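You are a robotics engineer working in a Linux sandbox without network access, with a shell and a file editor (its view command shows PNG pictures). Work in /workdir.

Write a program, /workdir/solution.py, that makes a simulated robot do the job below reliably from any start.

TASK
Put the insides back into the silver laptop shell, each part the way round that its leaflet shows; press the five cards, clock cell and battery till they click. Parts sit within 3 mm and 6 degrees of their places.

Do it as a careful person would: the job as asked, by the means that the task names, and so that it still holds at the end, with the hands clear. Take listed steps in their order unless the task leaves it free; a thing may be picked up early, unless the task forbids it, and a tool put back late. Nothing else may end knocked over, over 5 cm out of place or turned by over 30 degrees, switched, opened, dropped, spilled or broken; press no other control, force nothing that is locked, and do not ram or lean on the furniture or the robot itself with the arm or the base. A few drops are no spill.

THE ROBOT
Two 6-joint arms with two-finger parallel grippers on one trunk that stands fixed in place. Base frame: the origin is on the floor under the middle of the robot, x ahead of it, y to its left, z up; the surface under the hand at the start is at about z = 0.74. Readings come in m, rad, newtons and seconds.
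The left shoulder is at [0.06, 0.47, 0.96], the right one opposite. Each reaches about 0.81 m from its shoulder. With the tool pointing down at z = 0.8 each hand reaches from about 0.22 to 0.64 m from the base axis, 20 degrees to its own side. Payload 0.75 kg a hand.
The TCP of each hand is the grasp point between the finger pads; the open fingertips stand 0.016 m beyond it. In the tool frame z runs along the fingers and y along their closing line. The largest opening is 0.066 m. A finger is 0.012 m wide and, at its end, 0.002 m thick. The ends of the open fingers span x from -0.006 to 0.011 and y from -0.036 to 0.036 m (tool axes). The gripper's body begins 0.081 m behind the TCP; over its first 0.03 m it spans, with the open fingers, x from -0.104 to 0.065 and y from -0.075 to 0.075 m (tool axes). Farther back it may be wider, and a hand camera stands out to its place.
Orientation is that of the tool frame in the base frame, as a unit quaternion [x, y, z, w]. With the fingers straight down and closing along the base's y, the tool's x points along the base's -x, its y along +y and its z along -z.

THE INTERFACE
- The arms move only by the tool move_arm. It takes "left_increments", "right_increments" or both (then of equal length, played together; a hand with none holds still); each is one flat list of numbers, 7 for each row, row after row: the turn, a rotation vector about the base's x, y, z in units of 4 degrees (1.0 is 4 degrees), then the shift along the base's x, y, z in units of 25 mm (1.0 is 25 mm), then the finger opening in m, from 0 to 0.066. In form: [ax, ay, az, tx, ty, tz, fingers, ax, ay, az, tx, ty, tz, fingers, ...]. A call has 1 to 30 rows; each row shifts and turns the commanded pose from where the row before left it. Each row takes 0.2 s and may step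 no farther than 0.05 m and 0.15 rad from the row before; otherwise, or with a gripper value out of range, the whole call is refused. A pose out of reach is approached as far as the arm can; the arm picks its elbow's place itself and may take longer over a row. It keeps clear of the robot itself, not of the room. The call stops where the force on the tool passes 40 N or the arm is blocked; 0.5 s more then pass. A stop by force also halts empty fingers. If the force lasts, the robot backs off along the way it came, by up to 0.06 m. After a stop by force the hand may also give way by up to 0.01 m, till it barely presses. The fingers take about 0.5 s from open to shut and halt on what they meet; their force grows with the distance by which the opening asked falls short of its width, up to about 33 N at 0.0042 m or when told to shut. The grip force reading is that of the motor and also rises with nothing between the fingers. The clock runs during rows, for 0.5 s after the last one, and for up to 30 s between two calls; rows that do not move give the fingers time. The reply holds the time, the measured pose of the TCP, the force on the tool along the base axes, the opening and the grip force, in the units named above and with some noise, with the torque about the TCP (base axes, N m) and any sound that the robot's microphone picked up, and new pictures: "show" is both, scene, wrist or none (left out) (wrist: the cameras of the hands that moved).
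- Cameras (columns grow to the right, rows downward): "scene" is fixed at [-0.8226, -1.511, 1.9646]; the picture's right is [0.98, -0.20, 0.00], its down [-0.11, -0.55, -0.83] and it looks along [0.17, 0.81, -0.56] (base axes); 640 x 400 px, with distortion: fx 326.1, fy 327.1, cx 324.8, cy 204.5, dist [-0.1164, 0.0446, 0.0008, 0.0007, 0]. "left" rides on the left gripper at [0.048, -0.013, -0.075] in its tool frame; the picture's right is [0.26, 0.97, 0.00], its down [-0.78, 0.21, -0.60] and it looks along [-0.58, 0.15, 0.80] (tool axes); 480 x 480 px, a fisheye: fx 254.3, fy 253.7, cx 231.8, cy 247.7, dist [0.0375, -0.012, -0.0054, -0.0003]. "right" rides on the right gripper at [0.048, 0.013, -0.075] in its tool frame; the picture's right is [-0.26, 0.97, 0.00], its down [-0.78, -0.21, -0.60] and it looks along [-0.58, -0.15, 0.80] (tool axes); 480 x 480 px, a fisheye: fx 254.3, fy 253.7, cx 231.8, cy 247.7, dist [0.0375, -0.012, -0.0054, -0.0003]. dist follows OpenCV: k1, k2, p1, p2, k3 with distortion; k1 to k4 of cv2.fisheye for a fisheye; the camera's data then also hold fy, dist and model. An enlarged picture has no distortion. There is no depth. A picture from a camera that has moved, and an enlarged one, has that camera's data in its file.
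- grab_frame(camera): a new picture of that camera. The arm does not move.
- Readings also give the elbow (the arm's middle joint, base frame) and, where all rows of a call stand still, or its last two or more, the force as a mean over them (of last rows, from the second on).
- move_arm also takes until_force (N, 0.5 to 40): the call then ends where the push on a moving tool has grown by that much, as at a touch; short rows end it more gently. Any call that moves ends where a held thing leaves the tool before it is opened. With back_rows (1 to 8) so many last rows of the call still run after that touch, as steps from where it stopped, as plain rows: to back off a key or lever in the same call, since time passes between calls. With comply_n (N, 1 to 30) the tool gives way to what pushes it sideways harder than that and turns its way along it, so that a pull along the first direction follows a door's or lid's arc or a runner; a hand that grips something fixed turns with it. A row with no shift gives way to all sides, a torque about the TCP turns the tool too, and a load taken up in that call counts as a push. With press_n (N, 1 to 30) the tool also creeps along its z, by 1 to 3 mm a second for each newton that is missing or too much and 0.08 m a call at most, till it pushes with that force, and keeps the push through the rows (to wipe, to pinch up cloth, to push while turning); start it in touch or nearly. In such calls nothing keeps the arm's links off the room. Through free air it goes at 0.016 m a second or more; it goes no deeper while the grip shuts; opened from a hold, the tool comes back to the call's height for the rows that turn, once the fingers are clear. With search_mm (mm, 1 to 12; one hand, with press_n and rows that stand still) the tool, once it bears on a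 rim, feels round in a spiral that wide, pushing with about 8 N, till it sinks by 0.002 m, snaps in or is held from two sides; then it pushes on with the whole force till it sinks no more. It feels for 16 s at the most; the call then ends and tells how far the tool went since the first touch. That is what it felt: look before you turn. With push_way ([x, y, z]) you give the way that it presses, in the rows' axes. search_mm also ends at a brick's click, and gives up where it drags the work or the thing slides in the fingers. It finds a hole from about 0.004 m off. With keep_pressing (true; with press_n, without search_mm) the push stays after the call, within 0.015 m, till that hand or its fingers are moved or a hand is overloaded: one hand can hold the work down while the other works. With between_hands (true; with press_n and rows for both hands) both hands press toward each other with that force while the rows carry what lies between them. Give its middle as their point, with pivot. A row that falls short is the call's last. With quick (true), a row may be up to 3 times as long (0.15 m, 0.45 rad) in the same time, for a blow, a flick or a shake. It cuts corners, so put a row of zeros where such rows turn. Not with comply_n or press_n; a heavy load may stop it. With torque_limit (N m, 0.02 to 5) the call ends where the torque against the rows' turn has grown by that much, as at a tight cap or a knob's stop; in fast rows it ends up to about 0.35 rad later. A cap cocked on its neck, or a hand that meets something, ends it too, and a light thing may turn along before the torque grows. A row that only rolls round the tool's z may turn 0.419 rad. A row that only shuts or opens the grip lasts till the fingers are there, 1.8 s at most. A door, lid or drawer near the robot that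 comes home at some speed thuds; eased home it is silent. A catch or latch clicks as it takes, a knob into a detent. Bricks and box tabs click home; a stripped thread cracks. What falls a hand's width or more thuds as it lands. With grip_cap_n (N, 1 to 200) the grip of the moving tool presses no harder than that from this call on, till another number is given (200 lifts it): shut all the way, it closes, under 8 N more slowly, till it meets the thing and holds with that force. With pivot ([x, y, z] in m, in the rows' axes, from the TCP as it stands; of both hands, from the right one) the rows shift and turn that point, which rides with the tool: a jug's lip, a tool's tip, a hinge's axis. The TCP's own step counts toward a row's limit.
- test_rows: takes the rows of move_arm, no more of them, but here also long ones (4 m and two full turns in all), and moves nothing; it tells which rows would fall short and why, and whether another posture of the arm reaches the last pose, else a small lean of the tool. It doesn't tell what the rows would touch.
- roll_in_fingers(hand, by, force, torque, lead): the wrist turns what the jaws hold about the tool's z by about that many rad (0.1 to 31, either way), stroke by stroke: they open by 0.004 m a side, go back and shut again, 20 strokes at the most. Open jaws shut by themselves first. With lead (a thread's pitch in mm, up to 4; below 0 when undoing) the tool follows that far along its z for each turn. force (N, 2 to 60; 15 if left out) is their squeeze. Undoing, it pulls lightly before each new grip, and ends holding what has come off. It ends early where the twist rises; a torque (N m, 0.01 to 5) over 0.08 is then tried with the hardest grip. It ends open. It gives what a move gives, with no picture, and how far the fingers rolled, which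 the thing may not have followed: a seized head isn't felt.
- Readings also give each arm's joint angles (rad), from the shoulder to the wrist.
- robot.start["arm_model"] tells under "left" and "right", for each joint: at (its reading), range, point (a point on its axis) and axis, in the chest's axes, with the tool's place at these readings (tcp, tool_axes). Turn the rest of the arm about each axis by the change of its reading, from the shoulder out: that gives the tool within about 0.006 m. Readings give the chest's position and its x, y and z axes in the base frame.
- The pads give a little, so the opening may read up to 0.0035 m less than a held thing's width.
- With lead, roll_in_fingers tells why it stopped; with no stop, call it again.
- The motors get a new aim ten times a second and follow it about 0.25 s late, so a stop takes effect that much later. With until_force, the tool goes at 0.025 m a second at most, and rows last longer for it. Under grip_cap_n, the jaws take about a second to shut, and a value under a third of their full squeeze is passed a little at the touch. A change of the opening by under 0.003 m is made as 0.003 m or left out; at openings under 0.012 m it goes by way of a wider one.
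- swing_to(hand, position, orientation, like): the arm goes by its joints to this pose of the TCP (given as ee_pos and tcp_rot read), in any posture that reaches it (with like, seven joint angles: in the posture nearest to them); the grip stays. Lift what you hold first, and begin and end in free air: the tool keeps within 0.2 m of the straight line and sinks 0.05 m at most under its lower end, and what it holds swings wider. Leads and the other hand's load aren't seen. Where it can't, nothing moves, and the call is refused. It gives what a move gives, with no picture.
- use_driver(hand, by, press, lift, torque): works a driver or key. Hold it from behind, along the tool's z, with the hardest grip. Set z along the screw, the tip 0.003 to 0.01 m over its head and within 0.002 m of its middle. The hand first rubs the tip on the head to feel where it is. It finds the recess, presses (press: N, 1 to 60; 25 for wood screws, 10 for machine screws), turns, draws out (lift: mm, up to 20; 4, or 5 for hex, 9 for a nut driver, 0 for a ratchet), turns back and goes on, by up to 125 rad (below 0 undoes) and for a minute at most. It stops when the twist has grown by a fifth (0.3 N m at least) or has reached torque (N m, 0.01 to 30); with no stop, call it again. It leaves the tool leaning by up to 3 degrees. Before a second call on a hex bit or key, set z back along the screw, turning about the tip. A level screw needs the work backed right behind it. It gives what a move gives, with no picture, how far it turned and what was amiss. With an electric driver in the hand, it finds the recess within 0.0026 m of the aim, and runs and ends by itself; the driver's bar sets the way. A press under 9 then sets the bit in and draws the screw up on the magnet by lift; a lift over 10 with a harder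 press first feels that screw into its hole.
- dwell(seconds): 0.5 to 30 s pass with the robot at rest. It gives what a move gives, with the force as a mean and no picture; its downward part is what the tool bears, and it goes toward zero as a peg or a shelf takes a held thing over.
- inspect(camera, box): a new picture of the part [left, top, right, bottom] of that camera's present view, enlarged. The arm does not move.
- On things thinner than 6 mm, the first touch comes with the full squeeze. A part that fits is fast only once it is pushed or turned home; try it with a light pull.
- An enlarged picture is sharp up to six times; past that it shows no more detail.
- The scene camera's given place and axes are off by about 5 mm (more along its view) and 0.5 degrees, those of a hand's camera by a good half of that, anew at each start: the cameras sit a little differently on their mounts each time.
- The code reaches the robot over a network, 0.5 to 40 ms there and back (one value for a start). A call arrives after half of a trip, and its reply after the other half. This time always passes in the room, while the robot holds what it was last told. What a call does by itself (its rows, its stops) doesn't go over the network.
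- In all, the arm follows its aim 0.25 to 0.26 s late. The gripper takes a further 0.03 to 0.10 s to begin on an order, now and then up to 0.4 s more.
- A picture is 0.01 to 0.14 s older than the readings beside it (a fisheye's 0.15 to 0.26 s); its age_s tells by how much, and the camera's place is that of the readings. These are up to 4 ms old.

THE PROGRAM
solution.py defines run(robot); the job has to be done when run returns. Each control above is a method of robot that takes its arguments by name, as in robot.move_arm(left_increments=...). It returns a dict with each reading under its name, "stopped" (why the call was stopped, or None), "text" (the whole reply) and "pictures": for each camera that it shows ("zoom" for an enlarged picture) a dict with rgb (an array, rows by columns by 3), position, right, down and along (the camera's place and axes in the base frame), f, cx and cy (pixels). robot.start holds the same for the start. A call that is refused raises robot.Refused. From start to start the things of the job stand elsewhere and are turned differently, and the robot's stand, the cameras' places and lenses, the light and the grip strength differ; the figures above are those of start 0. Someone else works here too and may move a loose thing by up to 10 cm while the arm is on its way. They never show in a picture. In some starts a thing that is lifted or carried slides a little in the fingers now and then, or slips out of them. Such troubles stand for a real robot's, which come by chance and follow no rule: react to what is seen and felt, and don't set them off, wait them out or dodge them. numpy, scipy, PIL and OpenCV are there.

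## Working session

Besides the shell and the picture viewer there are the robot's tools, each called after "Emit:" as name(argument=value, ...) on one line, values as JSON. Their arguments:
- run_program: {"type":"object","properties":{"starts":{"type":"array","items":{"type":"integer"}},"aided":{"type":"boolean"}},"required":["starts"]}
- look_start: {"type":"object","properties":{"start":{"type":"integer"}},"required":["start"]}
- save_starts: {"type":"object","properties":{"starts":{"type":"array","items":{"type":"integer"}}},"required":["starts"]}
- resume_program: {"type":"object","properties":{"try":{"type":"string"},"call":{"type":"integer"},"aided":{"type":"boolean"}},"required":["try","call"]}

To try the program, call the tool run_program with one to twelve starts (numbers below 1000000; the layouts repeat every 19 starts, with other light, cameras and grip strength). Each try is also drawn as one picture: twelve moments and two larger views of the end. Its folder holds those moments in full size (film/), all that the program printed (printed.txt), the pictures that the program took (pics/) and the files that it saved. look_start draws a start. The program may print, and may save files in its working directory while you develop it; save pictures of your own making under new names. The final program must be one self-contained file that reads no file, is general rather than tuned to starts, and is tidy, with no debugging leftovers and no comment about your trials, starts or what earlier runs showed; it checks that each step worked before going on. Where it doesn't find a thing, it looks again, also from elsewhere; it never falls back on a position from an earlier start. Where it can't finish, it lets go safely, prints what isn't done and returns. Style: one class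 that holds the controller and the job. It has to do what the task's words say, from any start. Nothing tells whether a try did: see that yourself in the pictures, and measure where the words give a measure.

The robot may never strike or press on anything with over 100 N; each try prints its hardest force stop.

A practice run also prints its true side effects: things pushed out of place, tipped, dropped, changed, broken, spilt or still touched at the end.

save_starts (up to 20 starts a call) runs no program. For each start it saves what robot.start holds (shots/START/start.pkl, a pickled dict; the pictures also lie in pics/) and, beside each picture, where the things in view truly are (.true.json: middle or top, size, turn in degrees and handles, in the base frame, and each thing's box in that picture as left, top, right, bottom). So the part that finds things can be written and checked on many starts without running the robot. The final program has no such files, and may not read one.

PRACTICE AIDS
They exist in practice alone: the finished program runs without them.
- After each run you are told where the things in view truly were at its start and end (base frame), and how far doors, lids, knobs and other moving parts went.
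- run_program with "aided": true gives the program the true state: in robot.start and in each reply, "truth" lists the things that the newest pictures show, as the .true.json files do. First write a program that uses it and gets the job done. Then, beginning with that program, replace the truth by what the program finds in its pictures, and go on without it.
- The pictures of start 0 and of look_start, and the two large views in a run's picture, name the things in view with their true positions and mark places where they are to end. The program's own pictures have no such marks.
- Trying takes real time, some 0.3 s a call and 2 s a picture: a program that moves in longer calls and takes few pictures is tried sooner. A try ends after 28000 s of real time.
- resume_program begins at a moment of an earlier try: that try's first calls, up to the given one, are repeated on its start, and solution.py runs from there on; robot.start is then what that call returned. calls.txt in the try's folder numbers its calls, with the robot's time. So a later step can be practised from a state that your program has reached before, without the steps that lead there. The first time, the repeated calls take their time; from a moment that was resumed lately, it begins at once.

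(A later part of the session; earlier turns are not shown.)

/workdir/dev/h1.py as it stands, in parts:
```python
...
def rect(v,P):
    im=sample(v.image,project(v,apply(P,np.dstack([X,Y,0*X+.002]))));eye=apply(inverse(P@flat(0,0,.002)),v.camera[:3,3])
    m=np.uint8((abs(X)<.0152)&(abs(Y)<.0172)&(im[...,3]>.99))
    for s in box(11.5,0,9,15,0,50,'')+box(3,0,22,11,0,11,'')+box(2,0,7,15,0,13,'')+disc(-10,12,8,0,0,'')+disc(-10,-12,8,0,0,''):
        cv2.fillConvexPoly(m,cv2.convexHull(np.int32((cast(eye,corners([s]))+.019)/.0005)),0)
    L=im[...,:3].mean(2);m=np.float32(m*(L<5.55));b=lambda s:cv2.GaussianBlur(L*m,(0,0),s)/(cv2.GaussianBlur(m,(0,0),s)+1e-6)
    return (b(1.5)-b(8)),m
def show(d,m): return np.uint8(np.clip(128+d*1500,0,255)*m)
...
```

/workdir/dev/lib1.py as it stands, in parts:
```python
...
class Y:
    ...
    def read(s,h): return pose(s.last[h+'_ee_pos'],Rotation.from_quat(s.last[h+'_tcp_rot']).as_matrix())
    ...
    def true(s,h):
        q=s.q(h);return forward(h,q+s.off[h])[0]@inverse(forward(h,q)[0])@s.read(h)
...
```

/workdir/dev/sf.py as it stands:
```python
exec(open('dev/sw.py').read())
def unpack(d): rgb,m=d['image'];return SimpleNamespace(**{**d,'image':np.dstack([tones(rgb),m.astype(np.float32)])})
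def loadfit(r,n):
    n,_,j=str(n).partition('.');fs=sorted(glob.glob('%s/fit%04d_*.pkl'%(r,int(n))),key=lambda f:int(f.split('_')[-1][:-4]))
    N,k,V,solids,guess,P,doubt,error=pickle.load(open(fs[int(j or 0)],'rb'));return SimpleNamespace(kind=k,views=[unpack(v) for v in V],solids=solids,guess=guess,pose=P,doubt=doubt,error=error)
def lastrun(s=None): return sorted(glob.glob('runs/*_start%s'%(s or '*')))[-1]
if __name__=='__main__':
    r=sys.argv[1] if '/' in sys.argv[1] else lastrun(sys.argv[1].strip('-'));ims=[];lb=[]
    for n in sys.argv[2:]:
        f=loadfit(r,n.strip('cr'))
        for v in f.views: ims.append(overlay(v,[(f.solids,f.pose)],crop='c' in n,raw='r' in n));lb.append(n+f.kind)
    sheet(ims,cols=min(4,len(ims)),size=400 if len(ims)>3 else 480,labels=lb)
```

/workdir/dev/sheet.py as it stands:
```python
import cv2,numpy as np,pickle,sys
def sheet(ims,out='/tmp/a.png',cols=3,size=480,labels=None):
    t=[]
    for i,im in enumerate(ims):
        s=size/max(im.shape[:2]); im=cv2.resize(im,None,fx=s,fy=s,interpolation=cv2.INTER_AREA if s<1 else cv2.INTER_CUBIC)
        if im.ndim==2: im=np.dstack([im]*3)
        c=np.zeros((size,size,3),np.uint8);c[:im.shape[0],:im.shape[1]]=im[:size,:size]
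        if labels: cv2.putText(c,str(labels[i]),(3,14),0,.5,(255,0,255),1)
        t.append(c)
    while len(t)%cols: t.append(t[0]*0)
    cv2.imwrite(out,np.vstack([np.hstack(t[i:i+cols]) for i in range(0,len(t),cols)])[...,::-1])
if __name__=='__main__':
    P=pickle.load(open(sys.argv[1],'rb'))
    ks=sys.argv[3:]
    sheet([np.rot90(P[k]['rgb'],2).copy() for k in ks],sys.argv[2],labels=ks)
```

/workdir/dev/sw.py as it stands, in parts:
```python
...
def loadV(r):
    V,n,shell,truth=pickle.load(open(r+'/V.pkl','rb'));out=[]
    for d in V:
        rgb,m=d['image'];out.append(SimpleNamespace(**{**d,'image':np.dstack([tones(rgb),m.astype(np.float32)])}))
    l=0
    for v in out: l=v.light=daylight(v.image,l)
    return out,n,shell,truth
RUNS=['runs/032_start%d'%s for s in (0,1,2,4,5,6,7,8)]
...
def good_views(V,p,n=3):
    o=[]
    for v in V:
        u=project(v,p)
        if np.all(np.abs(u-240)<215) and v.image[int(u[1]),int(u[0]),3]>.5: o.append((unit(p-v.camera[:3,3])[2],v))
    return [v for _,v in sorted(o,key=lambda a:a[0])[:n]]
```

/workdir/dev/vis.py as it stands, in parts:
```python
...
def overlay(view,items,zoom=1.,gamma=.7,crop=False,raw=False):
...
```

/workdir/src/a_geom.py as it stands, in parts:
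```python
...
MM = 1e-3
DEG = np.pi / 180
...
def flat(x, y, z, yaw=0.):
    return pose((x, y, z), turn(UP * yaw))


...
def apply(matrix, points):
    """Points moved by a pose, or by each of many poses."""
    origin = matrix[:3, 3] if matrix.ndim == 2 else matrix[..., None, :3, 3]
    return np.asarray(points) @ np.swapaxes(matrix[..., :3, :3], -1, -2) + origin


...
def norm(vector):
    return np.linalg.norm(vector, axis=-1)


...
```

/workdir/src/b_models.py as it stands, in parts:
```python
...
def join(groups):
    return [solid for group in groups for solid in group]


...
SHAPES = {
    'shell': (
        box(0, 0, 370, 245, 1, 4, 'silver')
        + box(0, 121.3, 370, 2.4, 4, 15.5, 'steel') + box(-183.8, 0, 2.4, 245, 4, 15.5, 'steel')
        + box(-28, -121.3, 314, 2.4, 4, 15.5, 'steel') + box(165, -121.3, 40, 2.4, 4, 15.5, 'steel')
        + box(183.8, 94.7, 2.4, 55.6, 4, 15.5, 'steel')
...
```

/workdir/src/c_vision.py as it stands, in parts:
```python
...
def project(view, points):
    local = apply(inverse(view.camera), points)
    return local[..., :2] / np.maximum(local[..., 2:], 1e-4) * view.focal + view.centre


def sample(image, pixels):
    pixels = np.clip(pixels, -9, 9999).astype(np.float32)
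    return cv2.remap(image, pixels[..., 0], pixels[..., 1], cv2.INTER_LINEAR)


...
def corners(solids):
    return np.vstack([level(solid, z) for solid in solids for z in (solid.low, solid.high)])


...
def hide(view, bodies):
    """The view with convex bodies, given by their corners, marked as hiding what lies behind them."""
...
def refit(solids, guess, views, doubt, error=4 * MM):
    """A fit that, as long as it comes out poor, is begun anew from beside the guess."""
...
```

```bash
cd /workdir; awk '$1>=690 && $1<=831' runs/046_start3/log.txt | grep -v spot | cut -c1-170; python3 - <<'E'
import json
T=json.load(open('shots/3/pics/000_scene.true.json'))
print([t['name'] for t in T['things']])
E
nproc; free -g | head -2
```

```text
691   at [361.5 338.3 0.0 | -0.4 0.6 -98.4] ([0.368, 0.338, 0.745], -99.0, 0)
691    next_push side 0 to [355.6 221.2 0.0 | -0.4 0.5 -92.6]
695    lower h -1.0 miss [-0.1 -0.4  1.  -3.6] bear 3.1/5.7
697   shoved 0 117.6
697 STATE caddy t=1180 cpu=86
699   at [349.5 221.7 -0.1 | -0.6 1.0 -92.7] ([0.356, 0.221, 0.745], -93.0, 0)
699  > stand_up caddy
703    lower h -0.6 miss [-0.1 -0.3  0.6  0.6] bear 2.9/5.5
708 STATE upright caddy t=1213 cpu=87
710      fit upright caddy q0.51 n94 [-3.1 1.0 0.2 | -0.0 -0.4 0.5] z0.6
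710      fit upright caddy q0.72 n76 [1.6 -0.1 -2.6 | 0.1 0.3 -0.7] z-2.3
710      fit upright caddy q0.51 n94 [0.4 0.9 0.2 | -0.0 -0.4 0.5] z0.6
710      fit upright caddy q0.51 n94 [-3.1 -1.9 0.8 | 0.2 -0.4 0.4] z1.2
710      fit upright caddy q0.51 n94 [-3.1 3.4 -0.4 | -0.3 -0.4 0.5] z-0.0
710   at [347.7 186.1 -2.3 | 0.3 0.1 -93.3] ([0.354, 0.185, 0.775], 87.0, 90)
710    route upright caddy c0.4 left w9 tip[-0.  -0.1 48.5] lean6 
710  > pick upright caddy
712      fit upright caddy q1.00 n90 [0.3 0.4 0.5 | 0.1 0.1 0.8] z-1.7
716    lower h -0.2 miss [ 1.1 -0.9  0.2 -5.4] bear 2.5/5.1
717    pinch gap 8.9 F 33.4
719      fit upright caddy q0.94 n91 [2.8 -0.3 2.8 | -1.2 -2.1 0.4] z19.4
719    route upright caddy c0.2 left w9 tip[-0.8 -2.  45.6] lean6 
719  > insert left
721      fit upright caddy q0.35 n34 [-0.0 -0.1 0.1 | 0.2 0.1 -0.1] z34.2
721      fit upright caddy q0.33 n33 [-0.2 -0.1 0.2 | 0.2 -2.1 -0.1] z36.1
721      fit upright caddy q0.36 n35 [0.3 -0.1 -0.0 | 0.2 2.1 -0.1] z32.4
721      fit upright caddy q0.35 n34 [0.1 -0.6 0.1 | 2.4 0.0 -0.9] z34.3
721      fit upright caddy q0.33 n32 [-0.1 0.4 0.0 | -2.0 0.1 0.7] z34.1
721   SETBACK in insert it is not in the fingers as it should be
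721 LETGO <run_path>.Setback: it is not in the fingers as it should be
721  > put_down left
724    lower h 3.5 miss [ 0.5 -0.1 -3.5 -4.7] bear 5.0/4.7
727 STATE upright caddy t=1238 cpu=88
729      fit upright caddy q0.68 n104 [0.5 1.2 1.0 | -0.4 -2.3 -0.3] z2.8
729      fit upright caddy q0.48 n51 [-3.8 -0.1 -2.9 | 0.0 -0.6 1.9] z-1.1
729      fit upright caddy q0.81 n123 [4.4 -0.0 5.1 | -0.3 -2.2 -0.2] z6.9
729   at [347.5 185.0 6.9 | -1.6 -1.4 -92.4] ([0.353, 0.188, 0.775], 87.0, 90)
729    route upright caddy c0.4 left w9 tip[-0.  -0.1 48.5] lean6 
729  > pick upright caddy
731      fit upright caddy q0.69 n163 [-0.5 0.6 -0.4 | -0.1 0.7 -0.1] z6.4
731      fit upright caddy q0.70 n165 [-3.3 0.6 -0.3 | -0.1 0.7 -0.1] z6.5
731      fit upright caddy q0.63 n150 [2.3 0.5 -0.5 | -0.1 0.7 -0.0] z6.3
731      fit upright caddy q0.69 n164 [-0.5 -1.8 -0.3 | 0.2 0.7 -0.1] z6.5
731      fit upright caddy q0.70 n166 [-0.5 3.0 -0.5 | -0.4 0.7 -0.0] z6.3
736    lower h -0.3 miss [ 0.1 -0.6  0.3 -5.3] bear 2.5/4.7
737    pinch gap 8.9 F 33.2
739      fit upright caddy q0.82 n77 [1.7 1.0 -2.1 | 0.2 0.1 -0.0] z24.1
739    route upright caddy c0.2 left w9 tip[-1.4 -0.6 50.3] lean7 
739  > insert left
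741      fit upright caddy q0.34 n32 [0.0 -0.0 0.0 | 0.3 -0.1 0.0] z34.3
741      fit upright caddy q0.38 n37 [2.5 -0.1 0.1 | 0.2 -4.5 -0.1] z38.1
741      fit upright caddy q0.32 n30 [0.3 -0.0 -0.1 | 0.3 2.0 -0.0] z32.5
741      fit upright caddy q0.32 n30 [-0.0 -0.6 0.2 | 2.6 -0.0 -0.6] z34.4
741      fit upright caddy q0.32 n32 [0.0 0.4 -0.1 | -2.0 -0.1 0.7] z34.2
741   SETBACK in insert it is not in the fingers as it should be
741 LETGO <run_path>.Setback: it is not in the fingers as it should be
741  > put_down left
748    lower h -1.6 miss [ 1.8 -0.1  1.6  2.4] bear 5.6/4.3
751 STATE upright caddy t=1268 cpu=88
753      fit upright caddy q0.89 n133 [0.7 1.0 3.8 | -0.3 -0.9 0.3] z8.4
753   at [347.0 185.0 8.4 | -2.4 -0.5 -92.3] ([0.35, 0.188, 0.775], 87.0, 90)
753    route upright caddy c0.4 left w9 tip[-0.  -0.1 48.5] lean6 
753  > pick upright caddy
755      fit upright caddy q0.77 n183 [-0.4 -1.9 -0.2 | 0.3 0.7 -0.0] z8.2
759    lower h -0.1 miss [ 1.3 -0.3  0.1 -0.1] bear 2.9/5.0
760    pinch gap 8.9 F 32.7
762      fit upright caddy q0.83 n79 [2.1 0.9 -2.4 | 1.0 0.2 -0.3] z23.2
762    route upright caddy c0.2 left w9 tip[-1.7 -1.5 50.7] lean8 
762  > insert left
764      fit upright caddy q0.32 n29 [0.0 -0.0 0.0 | 0.0 -0.2 0.2] z35.2
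764      fit upright caddy q0.45 n44 [2.2 -0.3 0.2 | -0.2 -4.4 0.3] z38.9
764      fit upright caddy q0.33 n31 [0.3 0.0 -0.1 | 0.1 1.8 0.4] z33.3
764      fit upright caddy q0.31 n28 [-0.0 -0.5 0.1 | 2.3 -0.0 -0.7] z35.3
764      fit upright caddy q0.26 n23 [0.3 0.4 -0.1 | -2.2 -0.5 1.0] z35.3
765      fit shell q0.34 n83 [0.9 -0.4 0.0 | -0.0 0.0 0.4] z0.4
765      fit shell q0.66 n166 [6.8 -0.1 0.2 | 0.0 -0.0 0.3] z0.6
767    lower h 9.2 miss [-1.9 -0.2 -9.2 -5.4] bear 4.5/4.0
768    hop miss [ -1.6   0.5 -11.4   0.4]
778    lower h 9.3 miss [-1.   0.6 -9.3 -4. ] bear 4.4/4.0
779    hop miss [  1.   -1.6 -10.6   4.3]
786    lower h 8.6 miss [ 0.9  0.  -8.6 -2.9] bear 4.0/4.0
787    hop miss [  1.8   2.  -11.9   9.2]
795    lower h 9.2 miss [ 0.1  0.5 -9.2  0.2] bear 5.4/4.0
796    hop miss [-0.3 -1.2 -9.9  1.9]
800    lower h 9.3 miss [-0.2  0.7 -9.3 -2. ] bear 4.4/4.0
801    hop miss [ 0.7 -1.6 -9.9  4.7]
809    lower h 9.9 miss [ 0.3  0.6 -9.9  3.8] bear 5.0/4.0
810    hop miss [ -1.   -0.6 -11.2  -7.6]
813    lower h 9.3 miss [-0.4  0.3 -9.3 -5.4] bear 4.4/4.0
814    hop miss [  0.2  -0.  -11.3   3.5]
822    lower h 9.8 miss [ 0.2 -0.5 -9.8  1.9] bear 4.5/4.0
823    hop miss [  0.3   1.1 -11.1   4.7]
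830    lower h 9.9 miss [ 0.5 -0.  -9.9  3.1] bear 4.0/4.0
831    hop miss [ -1.3   0.4 -12.5   1.6]
['silver laptop shell', 'blue main board', 'black blower', 'disk caddy', 'slim disc drive', 'card reader', 'small port board', 'yellow charging jack', 'small speaker', 'left lid hinge', 'small speaker', 'right lid hinge', 'copper heat pipe', 'dual core chip', 'long battery block', 'memory card']
2
               total        used        free      shared  buff/cache   available
Mem:               3           0           3           0           0           3
```

```bash
cd /workdir; python3 dev/sf.py runs/046_start3 710.1 712 719 721.0 729.2 731.0 765.0 765.1 895 897.1 904 906.1
```

```text
(no output)
```

View /tmp/a.png

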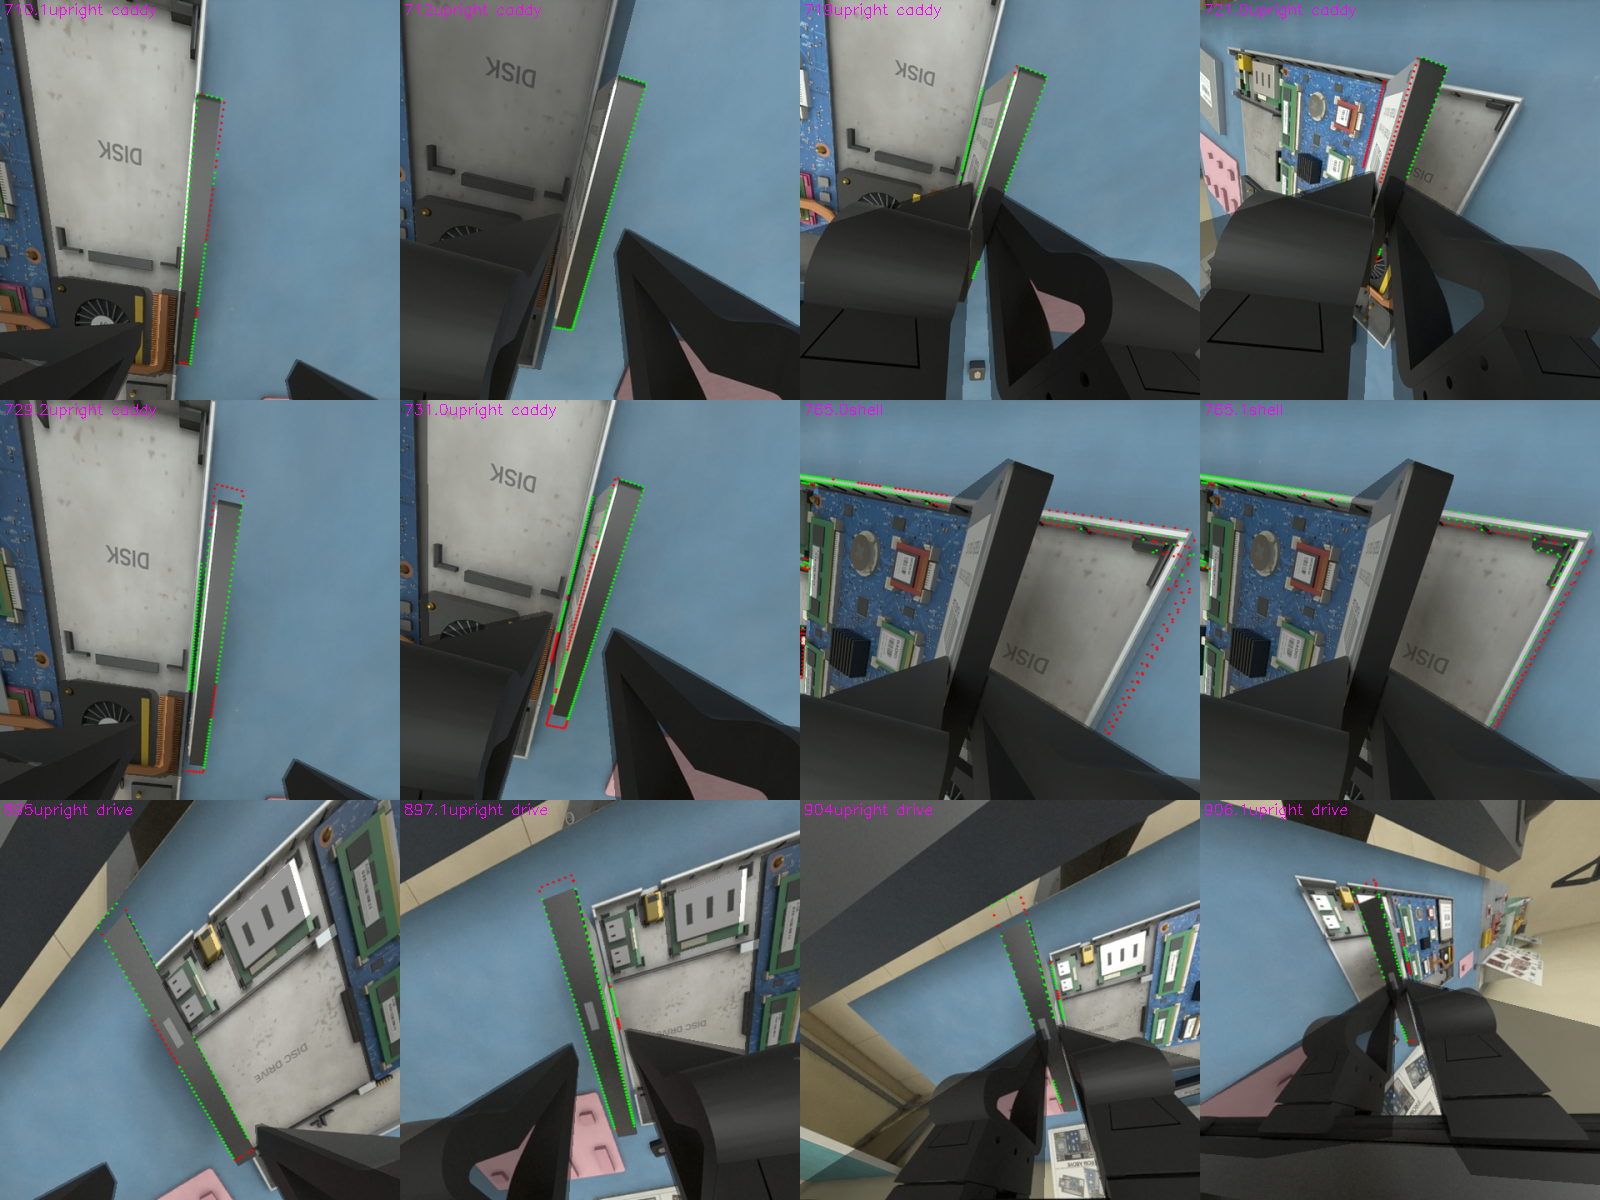

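```bash
cd /workdir; cat dev/h1.py; echo ------; cat dev/h2.py; ls runs/*/fit* | wc -l; du -sh runs; df -h /workdir | tail -1; python3 - <<'E'
import json
T=json.load(open('shots/3/pics/000_scene.true.json'))
print({k:v for k,v in T.items() if k!='things'})
for t in T['things']:
    if 'hinge' in t['name'] or 'speaker' in t['name']: print(t)
E
```

```text
exec(open('dev/sf.py').read().split("if __name__")[0])
g=np.arange(-19,19.1,.5)*MM;X,Y=np.meshgrid(g,g)
def rect(v,P):
    im=sample(v.image,project(v,apply(P,np.dstack([X,Y,0*X+.002]))));eye=apply(inverse(P@flat(0,0,.002)),v.camera[:3,3])
    m=np.uint8((abs(X)<.0152)&(abs(Y)<.0172)&(im[...,3]>.99))
    for s in box(11.5,0,9,15,0,50,'')+box(3,0,22,11,0,11,'')+box(2,0,7,15,0,13,'')+disc(-10,12,8,0,0,'')+disc(-10,-12,8,0,0,''):
        cv2.fillConvexPoly(m,cv2.convexHull(np.int32((cast(eye,corners([s]))+.019)/.0005)),0)
    L=im[...,:3].mean(2);m=np.float32(m*(L<5.55));b=lambda s:cv2.GaussianBlur(L*m,(0,0),s)/(cv2.GaussianBlur(m,(0,0),s)+1e-6)
    return (b(1.5)-b(8)),m
def show(d,m): return np.uint8(np.clip(128+d*1500,0,255)*m)
if __name__=='__main__':
  ims=[];lb=[]
  for n in (1123,1126,1135,'1190.1',1192,1194,1212,1215):
    f=loadfit('runs/038_start3',n);ims.append(show(*rect(f.views[0],f.pose)));lb.append(n)
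  for r in RUNS:
    V,n,shell,truth=loadV(r);T={t['name']:t for t in truth} if isinstance(truth,list) else truth
    for side in('right','left'):
        t=[t for k,t in T.items() if side+' lid' in str(k)]
        if not t: ims+=[np.zeros((9,9),np.uint8)]*2;lb+=['']*2;continue
        t=t[0];P=flat(*t['centre'][:2],.74,(t['yaw']+180*(side=='left'))*DEG);vs=good_views(V,P[:3,3],2)
        for v in (vs*2)[:2]:
            f=refit(SHAPES['hinge'],P,[v],[.004]*3+[.03]*3,.005);ims.append(show(*rect(v,f.pose)));lb.append('%s %s %.1f'%(r[-1],side,f.quality))
  sheet(ims,cols=8,size=200,labels=lb)
------
exec(open('dev/sf.py').read().split("if __name__")[0])
F=[loadfit('runs/038_start3',n) for n in (1123,1126,1135,'1190.1',1192,1194,1212,1215)]
R=[refit(SHAPES['hinge'],f.guess,f.views,f.doubt,f.error) for f in F];print([round(r.quality,2) for r in R])
if len(sys.argv)>1: suggest(*refine('hinge',[f.views[0] for f in F],[r.pose for r in R])[:3])
sheet([overlay(f.views[0],[(SHAPES['hinge'],r.pose)],crop=True) for f,r in zip(F,R)],cols=4,size=400)
933
2.3G	runs
/dev/vda        252G  3.9G   78G   5% /
{'time_s': 0.0}
{'name': 'small speaker', 'centre': [0.654, 0.263, 0.746], 'size': [0.024, 0.038, 0.012], 'yaw': 102.0, 'tilt': 0, 'foot_top_z': [0.74, 0.752]}
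{'name': 'left lid hinge', 'centre': [0.563, 0.481, 0.766], 'size': [0.034, 0.038, 0.052], 'yaw': 0.0, 'tilt': 0, 'foot_top_z': [0.74, 0.792]}
{'name': 'small speaker', 'centre': [0.535, -0.172, 0.746], 'size': [0.024, 0.038, 0.012], 'yaw': -170.0, 'tilt': 0, 'foot_top_z': [0.74, 0.752], 'box': [468, 222, 476, 227]}
{'name': 'right lid hinge', 'centre': [0.688, 0.348, 0.766], 'size': [0.034, 0.038, 0.052], 'yaw': -163.0, 'tilt': 0, 'foot_top_z': [0.74, 0.792], 'box': [467, 188, 475, 197]}
```

```bash
cd /workdir; cat > dev/h3.py <<'E'
exec(open('dev/h1.py').read().split("if __name__=='__main__':\n  ims")[0])
S=[('038_start3',n) for n in (1123,1126,1135,'1190.1',1192,1194,1212,1215)]+[('046_start3',n) for n in (1375,1378,1388,1392,'1415.1',1417,1419,1426,1444,1448,1457,1460,'1478.1')]
ims=[];lb=[]
for r,n in S:
    f=loadfit('runs/'+r,n);ims.append(show(*rect(f.views[0],f.pose)));lb.append(r[:3]+' '+str(n))
for n in (1375,1417,1444):
    f=loadfit('runs/046_start3',n);ims.append(overlay(f.views[0],[(f.solids,f.pose)],crop=True,raw=True));lb.append(n)
sheet(ims,cols=8,size=200,labels=lb)
E
python3 dev/h3.py
```

```text
(no output)
```

View /tmp/a.png

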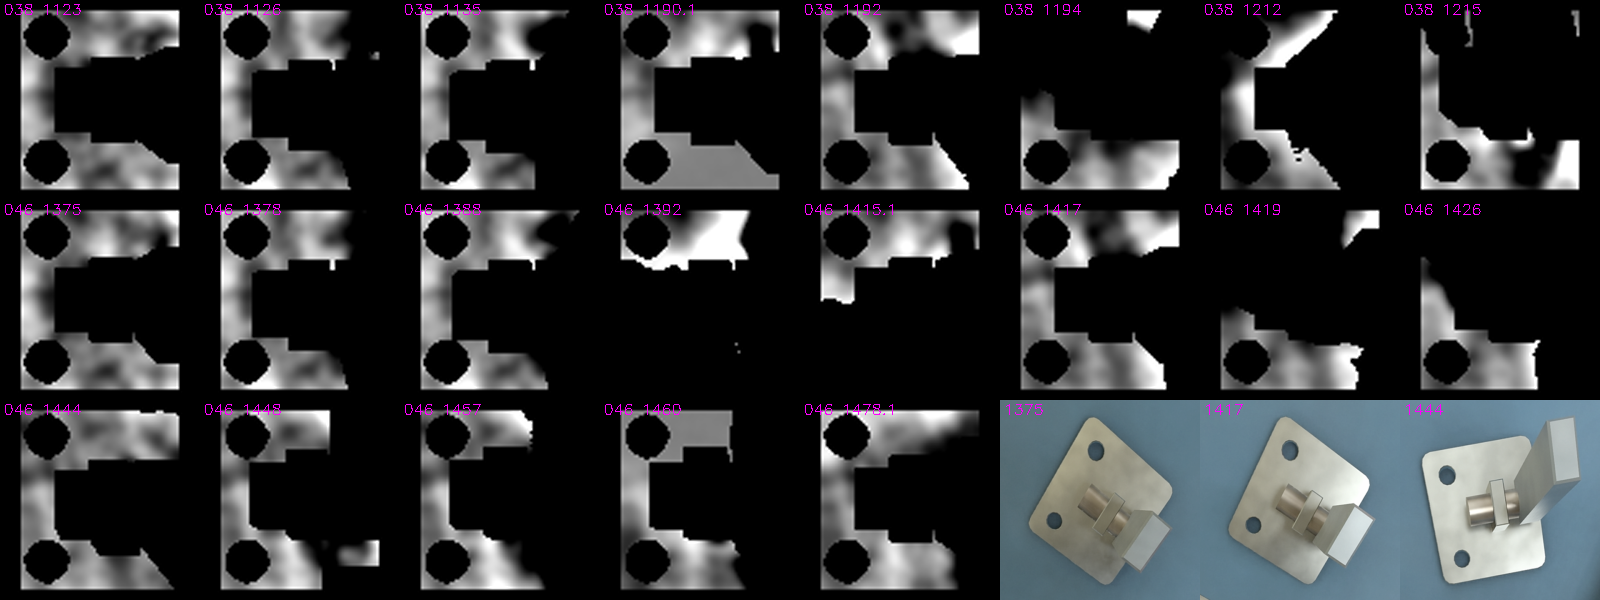

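```bash
cd /workdir; cat > dev/h4.py <<'E'
exec(open('dev/sf.py').read().split("if __name__")[0])
def stains(view, place, s1=.9, s2=3.5):
    x, y = np.meshgrid(np.arange(-15, 16) * MM, np.arange(-17, 18) * MM)
    view = hide(view, [apply(place, corners([solid])) for solid in SHAPES['hinge'][1:]])
    blurred = cv2.GaussianBlur(view.image, (0, 0), .4 * MM * view.focal / norm(view.camera[:3, 3] - place[:3, 3]))
    image = sample(blurred, project(view, apply(place, np.dstack([x, y, 0 * x + .002]))))
    seen = cv2.erode(np.float32(image[..., 3] > .99), np.ones((3, 3)))
    fine, coarse = (cv2.GaussianBlur(image[..., 1] * seen, (0, 0), size) / (cv2.GaussianBlur(seen, (0, 0), size) + 1e-6) for size in (s1, s2))
    return (np.tanh((fine - coarse) / .015) * seen)[1::2, 1::2], seen[1::2, 1::2]
if not os.path.exists('dev/hinges.pkl'):
  D=[]
  for r,n,s in [('038_start3',n,1) for n in (1123,1126,1135)]+[('038_start3',n,-1) for n in (1192,1194,1212)]+[('046_start3',n,1) for n in (1375,1378,1388,1392,'1415.1')]+[('046_start3',n,-1) for n in (1417,1419,1426,1444,1448,1457,1460,'1478.1')]:
    f=loadfit('runs/'+r,n);D.append((r[-1]+'c',s,f.views[0],f.pose))
  for r in RUNS:
    V,n,shell,truth=loadV(r);T={t['name']:t for t in truth} if isinstance(truth,list) else truth
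    for side in('right','left'):
        t=[t for k,t in T.items() if side+' lid' in str(k)]
        if not t: continue
        t=t[0];P=flat(*t['centre'][:2],.74,(t['yaw']+180*(side=='left'))*DEG)
        for v in good_views(V,P[:3,3],3):
            f=refit(SHAPES['hinge'],P,[v],[.004]*3+[.03]*3,.005)
            if f.quality>.6: D.append((r[-1],1 if side=='right' else -1,v,f.pose))
  pickle.dump(D,open('dev/hinges.pkl','wb'))
D=pickle.load(open('dev/hinges.pkl','rb'))
for s1,s2 in((.9,3.5),(.7,2.5),(1.2,5)):
  F=[stains(v,P,s1,s2) for _,_,v,P in D]
  def template(idx):
    a=sum(D[i][1]*F[i][0] for i in idx);w=sum(F[i][1] for i in idx)
    return (a-a[::-1,::-1])/(w+w[::-1,::-1]+6)
  out={}
  for i,(tag,s,v,P) in enumerate(D):
    A=template([j for j in range(len(D)) if D[j][0]!=tag]);out.setdefault((tag,s),[]).append(round(float(s*(F[i][0]*A).sum()/np.sqrt((F[i][1]*A*A).sum()+1e-9)),1))
  print(s1,s2,out)
A=template(range(len(D)));sheet([np.uint8(np.clip(128+A*150,0,255))],cols=1,size=300)
E
python3 dev/h4.py
```

```text
Traceback (most recent call last):
  File "/workdir/dev/h4.py", line 10, in <module>
    if not os.path.exists('dev/hinges.pkl'):
           ^^
NameError: name 'os' is not defined. Did you forget to import 'os'?
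```

```bash
cd /workdir; sed -i '1i import os' dev/h4.py; python3 dev/h4.py
```

```text
0.9 3.5 {('3c', 1): [1.9, 2.4, 1.8, 2.2, 2.0, 1.2, 0.4, 0.1], ('3c', -1): [4.0, 3.3, 1.2, 3.8, 3.0, 1.2, 3.5, 2.1, 2.2, 1.7, 0.5], ('0', 1): [4.0, 4.0], ('0', -1): [2.3, 3.4], ('1', 1): [2.7, 2.1], ('1', -1): [3.5, 3.8, 2.0], ('2', 1): [2.8, 2.4, 2.8], ('2', -1): [1.9, 1.2, 3.6], ('4', 1): [0.9, 3.8, 3.0], ('4', -1): [3.6, -0.4], ('5', 1): [3.6, 3.4, 3.3], ('5', -1): [3.4, 4.0, 2.4], ('6', -1): [1.7, 2.2, 1.6], ('7', 1): [4.0, 2.2, 3.5], ('7', -1): [2.1, 3.1], ('8', 1): [3.6, 2.1], ('8', -1): [2.1, 2.8, 4.3]}
0.7 2.5 {('3c', 1): [2.3, 3.3, 2.6, 2.6, 2.9, 2.2, 0.4, 0.6], ('3c', -1): [3.6, 2.8, 1.4, 3.6, 2.7, 1.5, 3.2, 2.4, 2.5, 1.5, 1.7], ('0', 1): [3.6, 3.2], ('0', -1): [2.3, 3.3], ('1', 1): [3.1, 2.5], ('1', -1): [3.8, 3.8, 2.5], ('2', 1): [2.5, 2.2, 2.8], ('2', -1): [1.6, 2.0, 3.9], ('4', 1): [1.1, 3.7, 3.2], ('4', -1): [3.5, -0.3], ('5', 1): [3.5, 3.6, 2.8], ('5', -1): [3.6, 3.9, 2.5], ('6', -1): [2.1, 2.5, 2.0], ('7', 1): [3.6, 2.1, 3.5], ('7', -1): [2.3, 3.6], ('8', 1): [3.6, 2.3], ('8', -1): [2.3, 3.3, 3.9]}
1.2 5 {('3c', 1): [1.3, 1.3, 1.2, 1.5, 0.9, 0.3, 0.2, -0.5], ('3c', -1): [3.0, 3.4, 0.8, 2.8, 2.4, 0.3, 3.0, 2.1, 2.5, 1.7, -0.8], ('0', 1): [3.9, 4.5], ('0', -1): [1.4, 2.8], ('1', 1): [2.8, 2.4], ('1', -1): [2.7, 3.0, 1.0], ('2', 1): [2.5, 2.1, 1.7], ('2', -1): [2.5, -0.1, 2.9], ('4', 1): [0.5, 3.6, 3.0], ('4', -1): [2.8, -0.5], ('5', 1): [3.3, 3.1, 3.2], ('5', -1): [2.5, 3.7, 1.5], ('6', -1): [0.5, 1.1, 0.5], ('7', 1): [4.7, 2.4, 3.7], ('7', -1): [1.3, 1.7], ('8', 1): [2.9, 2.4], ('8', -1): [2.1, 1.9, 4.3]}
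```

```bash
cd /workdir; cp -r src /tmp/src_before; cat >> dev/h4.py <<'E'
F=[stains(v,P,.7,2.5) for _,_,v,P in D];A=template(range(len(D)));print(A.shape)
for r in A[-5:]: print("'"+''.join(str(int(np.clip(round(4+x*5.5),0,8))) for x in r)+"',",end=' ')
E
python3 dev/h4.py | tail -2; cat dev/pl1.py; cat dev/vis.py | head -80
```

```text
(17, 15)
'344344346434445', '223344357643456', '654465324653335', '555564113653213', '235455125564334', exec(open('dev/p1.py').read().split("if __name__")[0])
def show(a,p,seq):
    im=np.full((700,1600,3),255,np.uint8);draw(a,im);px=lambda q:np.int32(np.c_[.8-q[:,1],.85-q[:,0]]/.001)
    for k,P in enumerate(seq):
        cv2.polylines(im,[px(apply(P,level(p.solids[0],0)))],True,(0,0,0),1);c=px(apply(P,[(0,0,0),(.03,0,0)]));cv2.arrowedLine(im,tuple(c[0]),tuple(c[1]),(255,0,0),2);cv2.putText(im,str(k),tuple(c[0]),0,.7,(0,0,255),2)
    return im
ims=[]
for s in map(int,sys.argv[1:]):
    a=world(s);o='%2d'%s;t=time.process_time()
    x,y=a.shell.pose[:2,3];e={0:.175,1:.235,2:.15,4:.165,5:.19,6:.205,7:.21,8:.17}.get(s,.17);a.mat[:,0,0]=np.maximum(a.mat[:,0,0],x-e)
    a.clutter[0].solids[0].high=.0135 if a.clutter else 0
    a.clutter.append(SimpleNamespace(kind='pad',solids=box(0,0,85,170,0,13.5,'pink'),pose=flat(x+.16,y+.345,.74)))
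    for p in a.parts:
        if p.kind in PLATES and p.pose is not None:
            if p.kind=='drive': p.pose=p.pose@flat(0,0,0,np.pi)
            seq=[p.pose];a.stand_up=lambda p,b:seq.append(None)
            def shove(p,side,places,heights):
                (length, _, gap), (tips, costs) = halves(p.kind, side), pushers(p.kind, heights)
                pl = np.array([places[0] @ flat(-.005, 0, 0), *places]) @ flat(-length, 0, 0)
                if not a.easiest(p, pl @ tips[:, None], costs, gap, .6 * MM): raise Setback('no fingers')
                p.pose=places[-1]@inverse(places[0])@p.pose;seq.append(p.pose)
            a.shove=shove;b=a.berths(p);o+=' | %s berths %d min %.1f'%(p.kind,len(b),min([x.cost for x in b]+[99]))
            try:
                while seq[-1] is not None and len(seq)<12: a.coax(p)
                o+=' pushes %d'%(len(seq)-2)
            except Setback as e: o+=' FAIL@%d %s'%(len(seq)-1,e)
            im=show(a,p,[q for q in seq if q is not None]);ims.append(cv2.resize(im[:,100:900] if p.kind=='caddy' else im[:,700:1500],None,fx=.5,fy=.5,interpolation=cv2.INTER_AREA))
        if p.kind not in('speaker','hinge','battery'): p.pose=p.base.pose@p.home;p.placed=True
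    print(o,'%.0fs'%(time.process_time()-t),flush=True)
sheet(ims,cols=4,size=400)
import sys,pickle,ast,time,glob;sys.path.insert(0,'/workdir/dev')
from sheet import sheet
for f in('a_geom','b_models','c_vision'): exec(open('/workdir/src/%s.py'%f).read())
np.set_printoptions(precision=2,suppress=True,linewidth=200)
def loadD(): return sum([pickle.load(open('/workdir/runs/%s/D.pkl'%r,'rb')) for r in('028_start3','030_start3')],[])
def rgb_of(view): return np.clip(np.exp(view.image[...,:3])-14,0,255)
def overlay(view,items,zoom=1.,gamma=.7,crop=False,raw=False):
    im=(255*(rgb_of(view)/255)**gamma*(.6+.4*view.image[...,3:])).astype(np.uint8);off=np.zeros(2)
    if crop:
        uv=project(view,apply(items[0][1],corners(items[0][0])));c=(uv.max(0)+uv.min(0))/2;w=min(np.ptp(uv,axis=0).max()*.6,240);off=np.clip(c-w,0,480-2*w).astype(int);im=im[off[1]:off[1]+int(2*w),off[0]:off[0]+int(2*w)];zoom*=480/len(im)
    im=cv2.resize(im,None,fx=zoom,fy=zoom,interpolation=cv2.INTER_CUBIC)
    for solids,P in items*(not raw):
        step=max(.2*MM,1.26*abs(apply(inverse(P),view.camera[:3,3])[2])/view.focal);m=match_edges(solids,P,view,step,6)
        if not m: continue
        s,p=pick_peaks(m.scores,np.zeros(len(m.scores)),1.);ok=(p>.55)&(abs(s)<1.8)
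        for u,o in zip((project(view,apply(P,m.points))-off+.5)*zoom-.5,ok): cv2.circle(im,tuple(np.rint(u*8).astype(int)),7,(0,255,0) if o else (255,0,0),-1,cv2.LINE_AA,3)
    return im
class Source:
    def __init__(s,name):
        s.text=open('/workdir/src/b_models.py').read();t=ast.parse(s.text);d=[n for n in t.body if isinstance(n,ast.Assign) and getattr(n.targets[0],'id','')=='SHAPES'][0].value
        node=d.values[[k.value for k in d.keys].index(name)];s.spans=[];s.v=[]
        class T(ast.NodeTransformer):
            def visit_UnaryOp(_,n):
                return _.num(n,-n.operand.value) if isinstance(n.operand,ast.Constant) else _.generic_visit(n)
            def visit_Constant(_,n): return _.num(n,n.value) if not isinstance(n.value,str) else n
            def num(_,n,v):
                s.spans.append((n.lineno,n.col_offset,n.end_col_offset));s.v.append(v);return ast.parse('V[%d]'%(len(s.v)-1),mode='eval').body
        s.code=compile(ast.fix_missing_locations(ast.Expression(T().visit(node))),'m','eval');s.v=np.array(s.v,float)
        s.ctx=[s.text.split('\n')[l-1][max(0,a-14):a]+'['+s.text.split('\n')[l-1][a:b]+']' for l,a,b in s.spans]
    def make(s,v): return eval(s.code,{**globals(),'V':v})
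def refine(name,views,poses,shared=False,sigma=1.,pose_doubt=None,tie=None):
    """one linear step; poses per view (or shared); prints suggested numbers"""
    S=Source(name);solids=S.make(S.v);n=len(S.v)
    def pts(v):
        so=S.make(v);rings=[level(b,b.high if up else b.low) for a,b in zip(solids,so) for up in([True] if a.high==a.low else [True,False])]
        return np.vstack(rings),np.vstack([np.roll(r,-1,0) for r in rings])
    A0,B0=pts(S.v);dA=[];dB=[]
    for k in range(n):
        A,B=pts(S.v+np.eye(n)[k]*1e-3);dA.append((A-A0)*1e3);dB.append((B-B0)*1e3)
    dA=np.array(dA);dB=np.array(dB);R=[];Sc=[];st=[]
    for i,(v,P) in enumerate(zip(views,poses)):
        step=max(.2*MM,1.26*abs(apply(inverse(P),v.camera[:3,3])[2])/v.focal);m=match_edges(solids,P,v,step,10)
        if not m: continue
        J=np.einsum('knc,nc->nk',dA[:,m.edge]*(1-m.share[:,None])+dB[:,m.edge]*m.share[:,None],m.rows[:,:3])
        Z=np.zeros((len(J),6*len(views)+6));Z[:,6*i:6*i+6]=m.rows;Z[:,-6:]=m.rows;R.append(np.c_[J,Z]);Sc.append(m.scores)
    R=np.vstack(R);Sc=np.vstack(Sc);pd=np.array(pose_doubt if pose_doubt is not None else [.004]*3+[.02]*3)
    W=np.diag(np.r_[np.ones(n)/sigma**2,np.tile(1/pd**2,len(views)),1/np.array([.005,.005,.0003,.003,.003,.05])**2]);x=np.zeros(R.shape[1])
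    for sp in(8,6,4,3,2,2,1.5,1.5,1.2):
        s,p=pick_peaks(Sc,R@x,sp);w=np.clip(2*p-.7,0,1)/(1+((s-R@x)/sp)**2)**2/6
        H=R.T*w@R+W;x=np.linalg.solve(H,R.T*w@s)
    sd=np.sqrt(np.diag(np.linalg.inv(H)))[:n]
    return S,x[:n],sd,[P@nudged(np.eye(4),x[n+6*i:n+6*i+6]+x[-6:]) for i,P in enumerate(poses)]
def suggest(S,dx,sd):
    L=S.text.split('\n');ls=sorted({l for l,_,_ in S.spans})
    for (l,a,b),v,d,e in sorted(zip(S.spans,S.v,dx,sd),reverse=True):
        if abs(d)>.12: L[l-1]=L[l-1][:a]+'%g→%.1f%s'%(v,v+d,'?' if e>.4 else '')+L[l-1][b:]
    for l in ls: print(L[l-1].strip())
def colours(solids,views,poses):
    C={}
    for v,P in zip(views,poses):
        eye=apply(inverse(P),v.camera[:3,3]);c=cast(eye,corners(solids));o=c.min(0);st=max(np.ptp(c,axis=0).max()/500,.0002);f=paint(solids,eye,o,np.ptp(c,axis=0),st)
        ok=cv2.erode(f,np.ones((3,3)))==cv2.dilate(f,np.ones((3,3)));g=np.dstack(np.meshgrid(np.arange(f.shape[1]),np.arange(f.shape[0]))+(0*f,))*st+np.r_[o,0]
        im=sample(v.image,project(v,apply(P,g)));ok&=im[...,3]>.99
        for k in np.unique(f[ok]):
            if k: C.setdefault((solids[(k-1)//2].colour,'top' if k%2 else 'side'),[]).append(np.median(np.exp(im[ok&(f==k)][:,:3])-14,0))
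    for k,c in sorted(C.items()): print('  ',k,np.median(c,0).astype(int),np.percentile(np.mean(c,1),[5,95]).astype(int),end=';')
    print()
```

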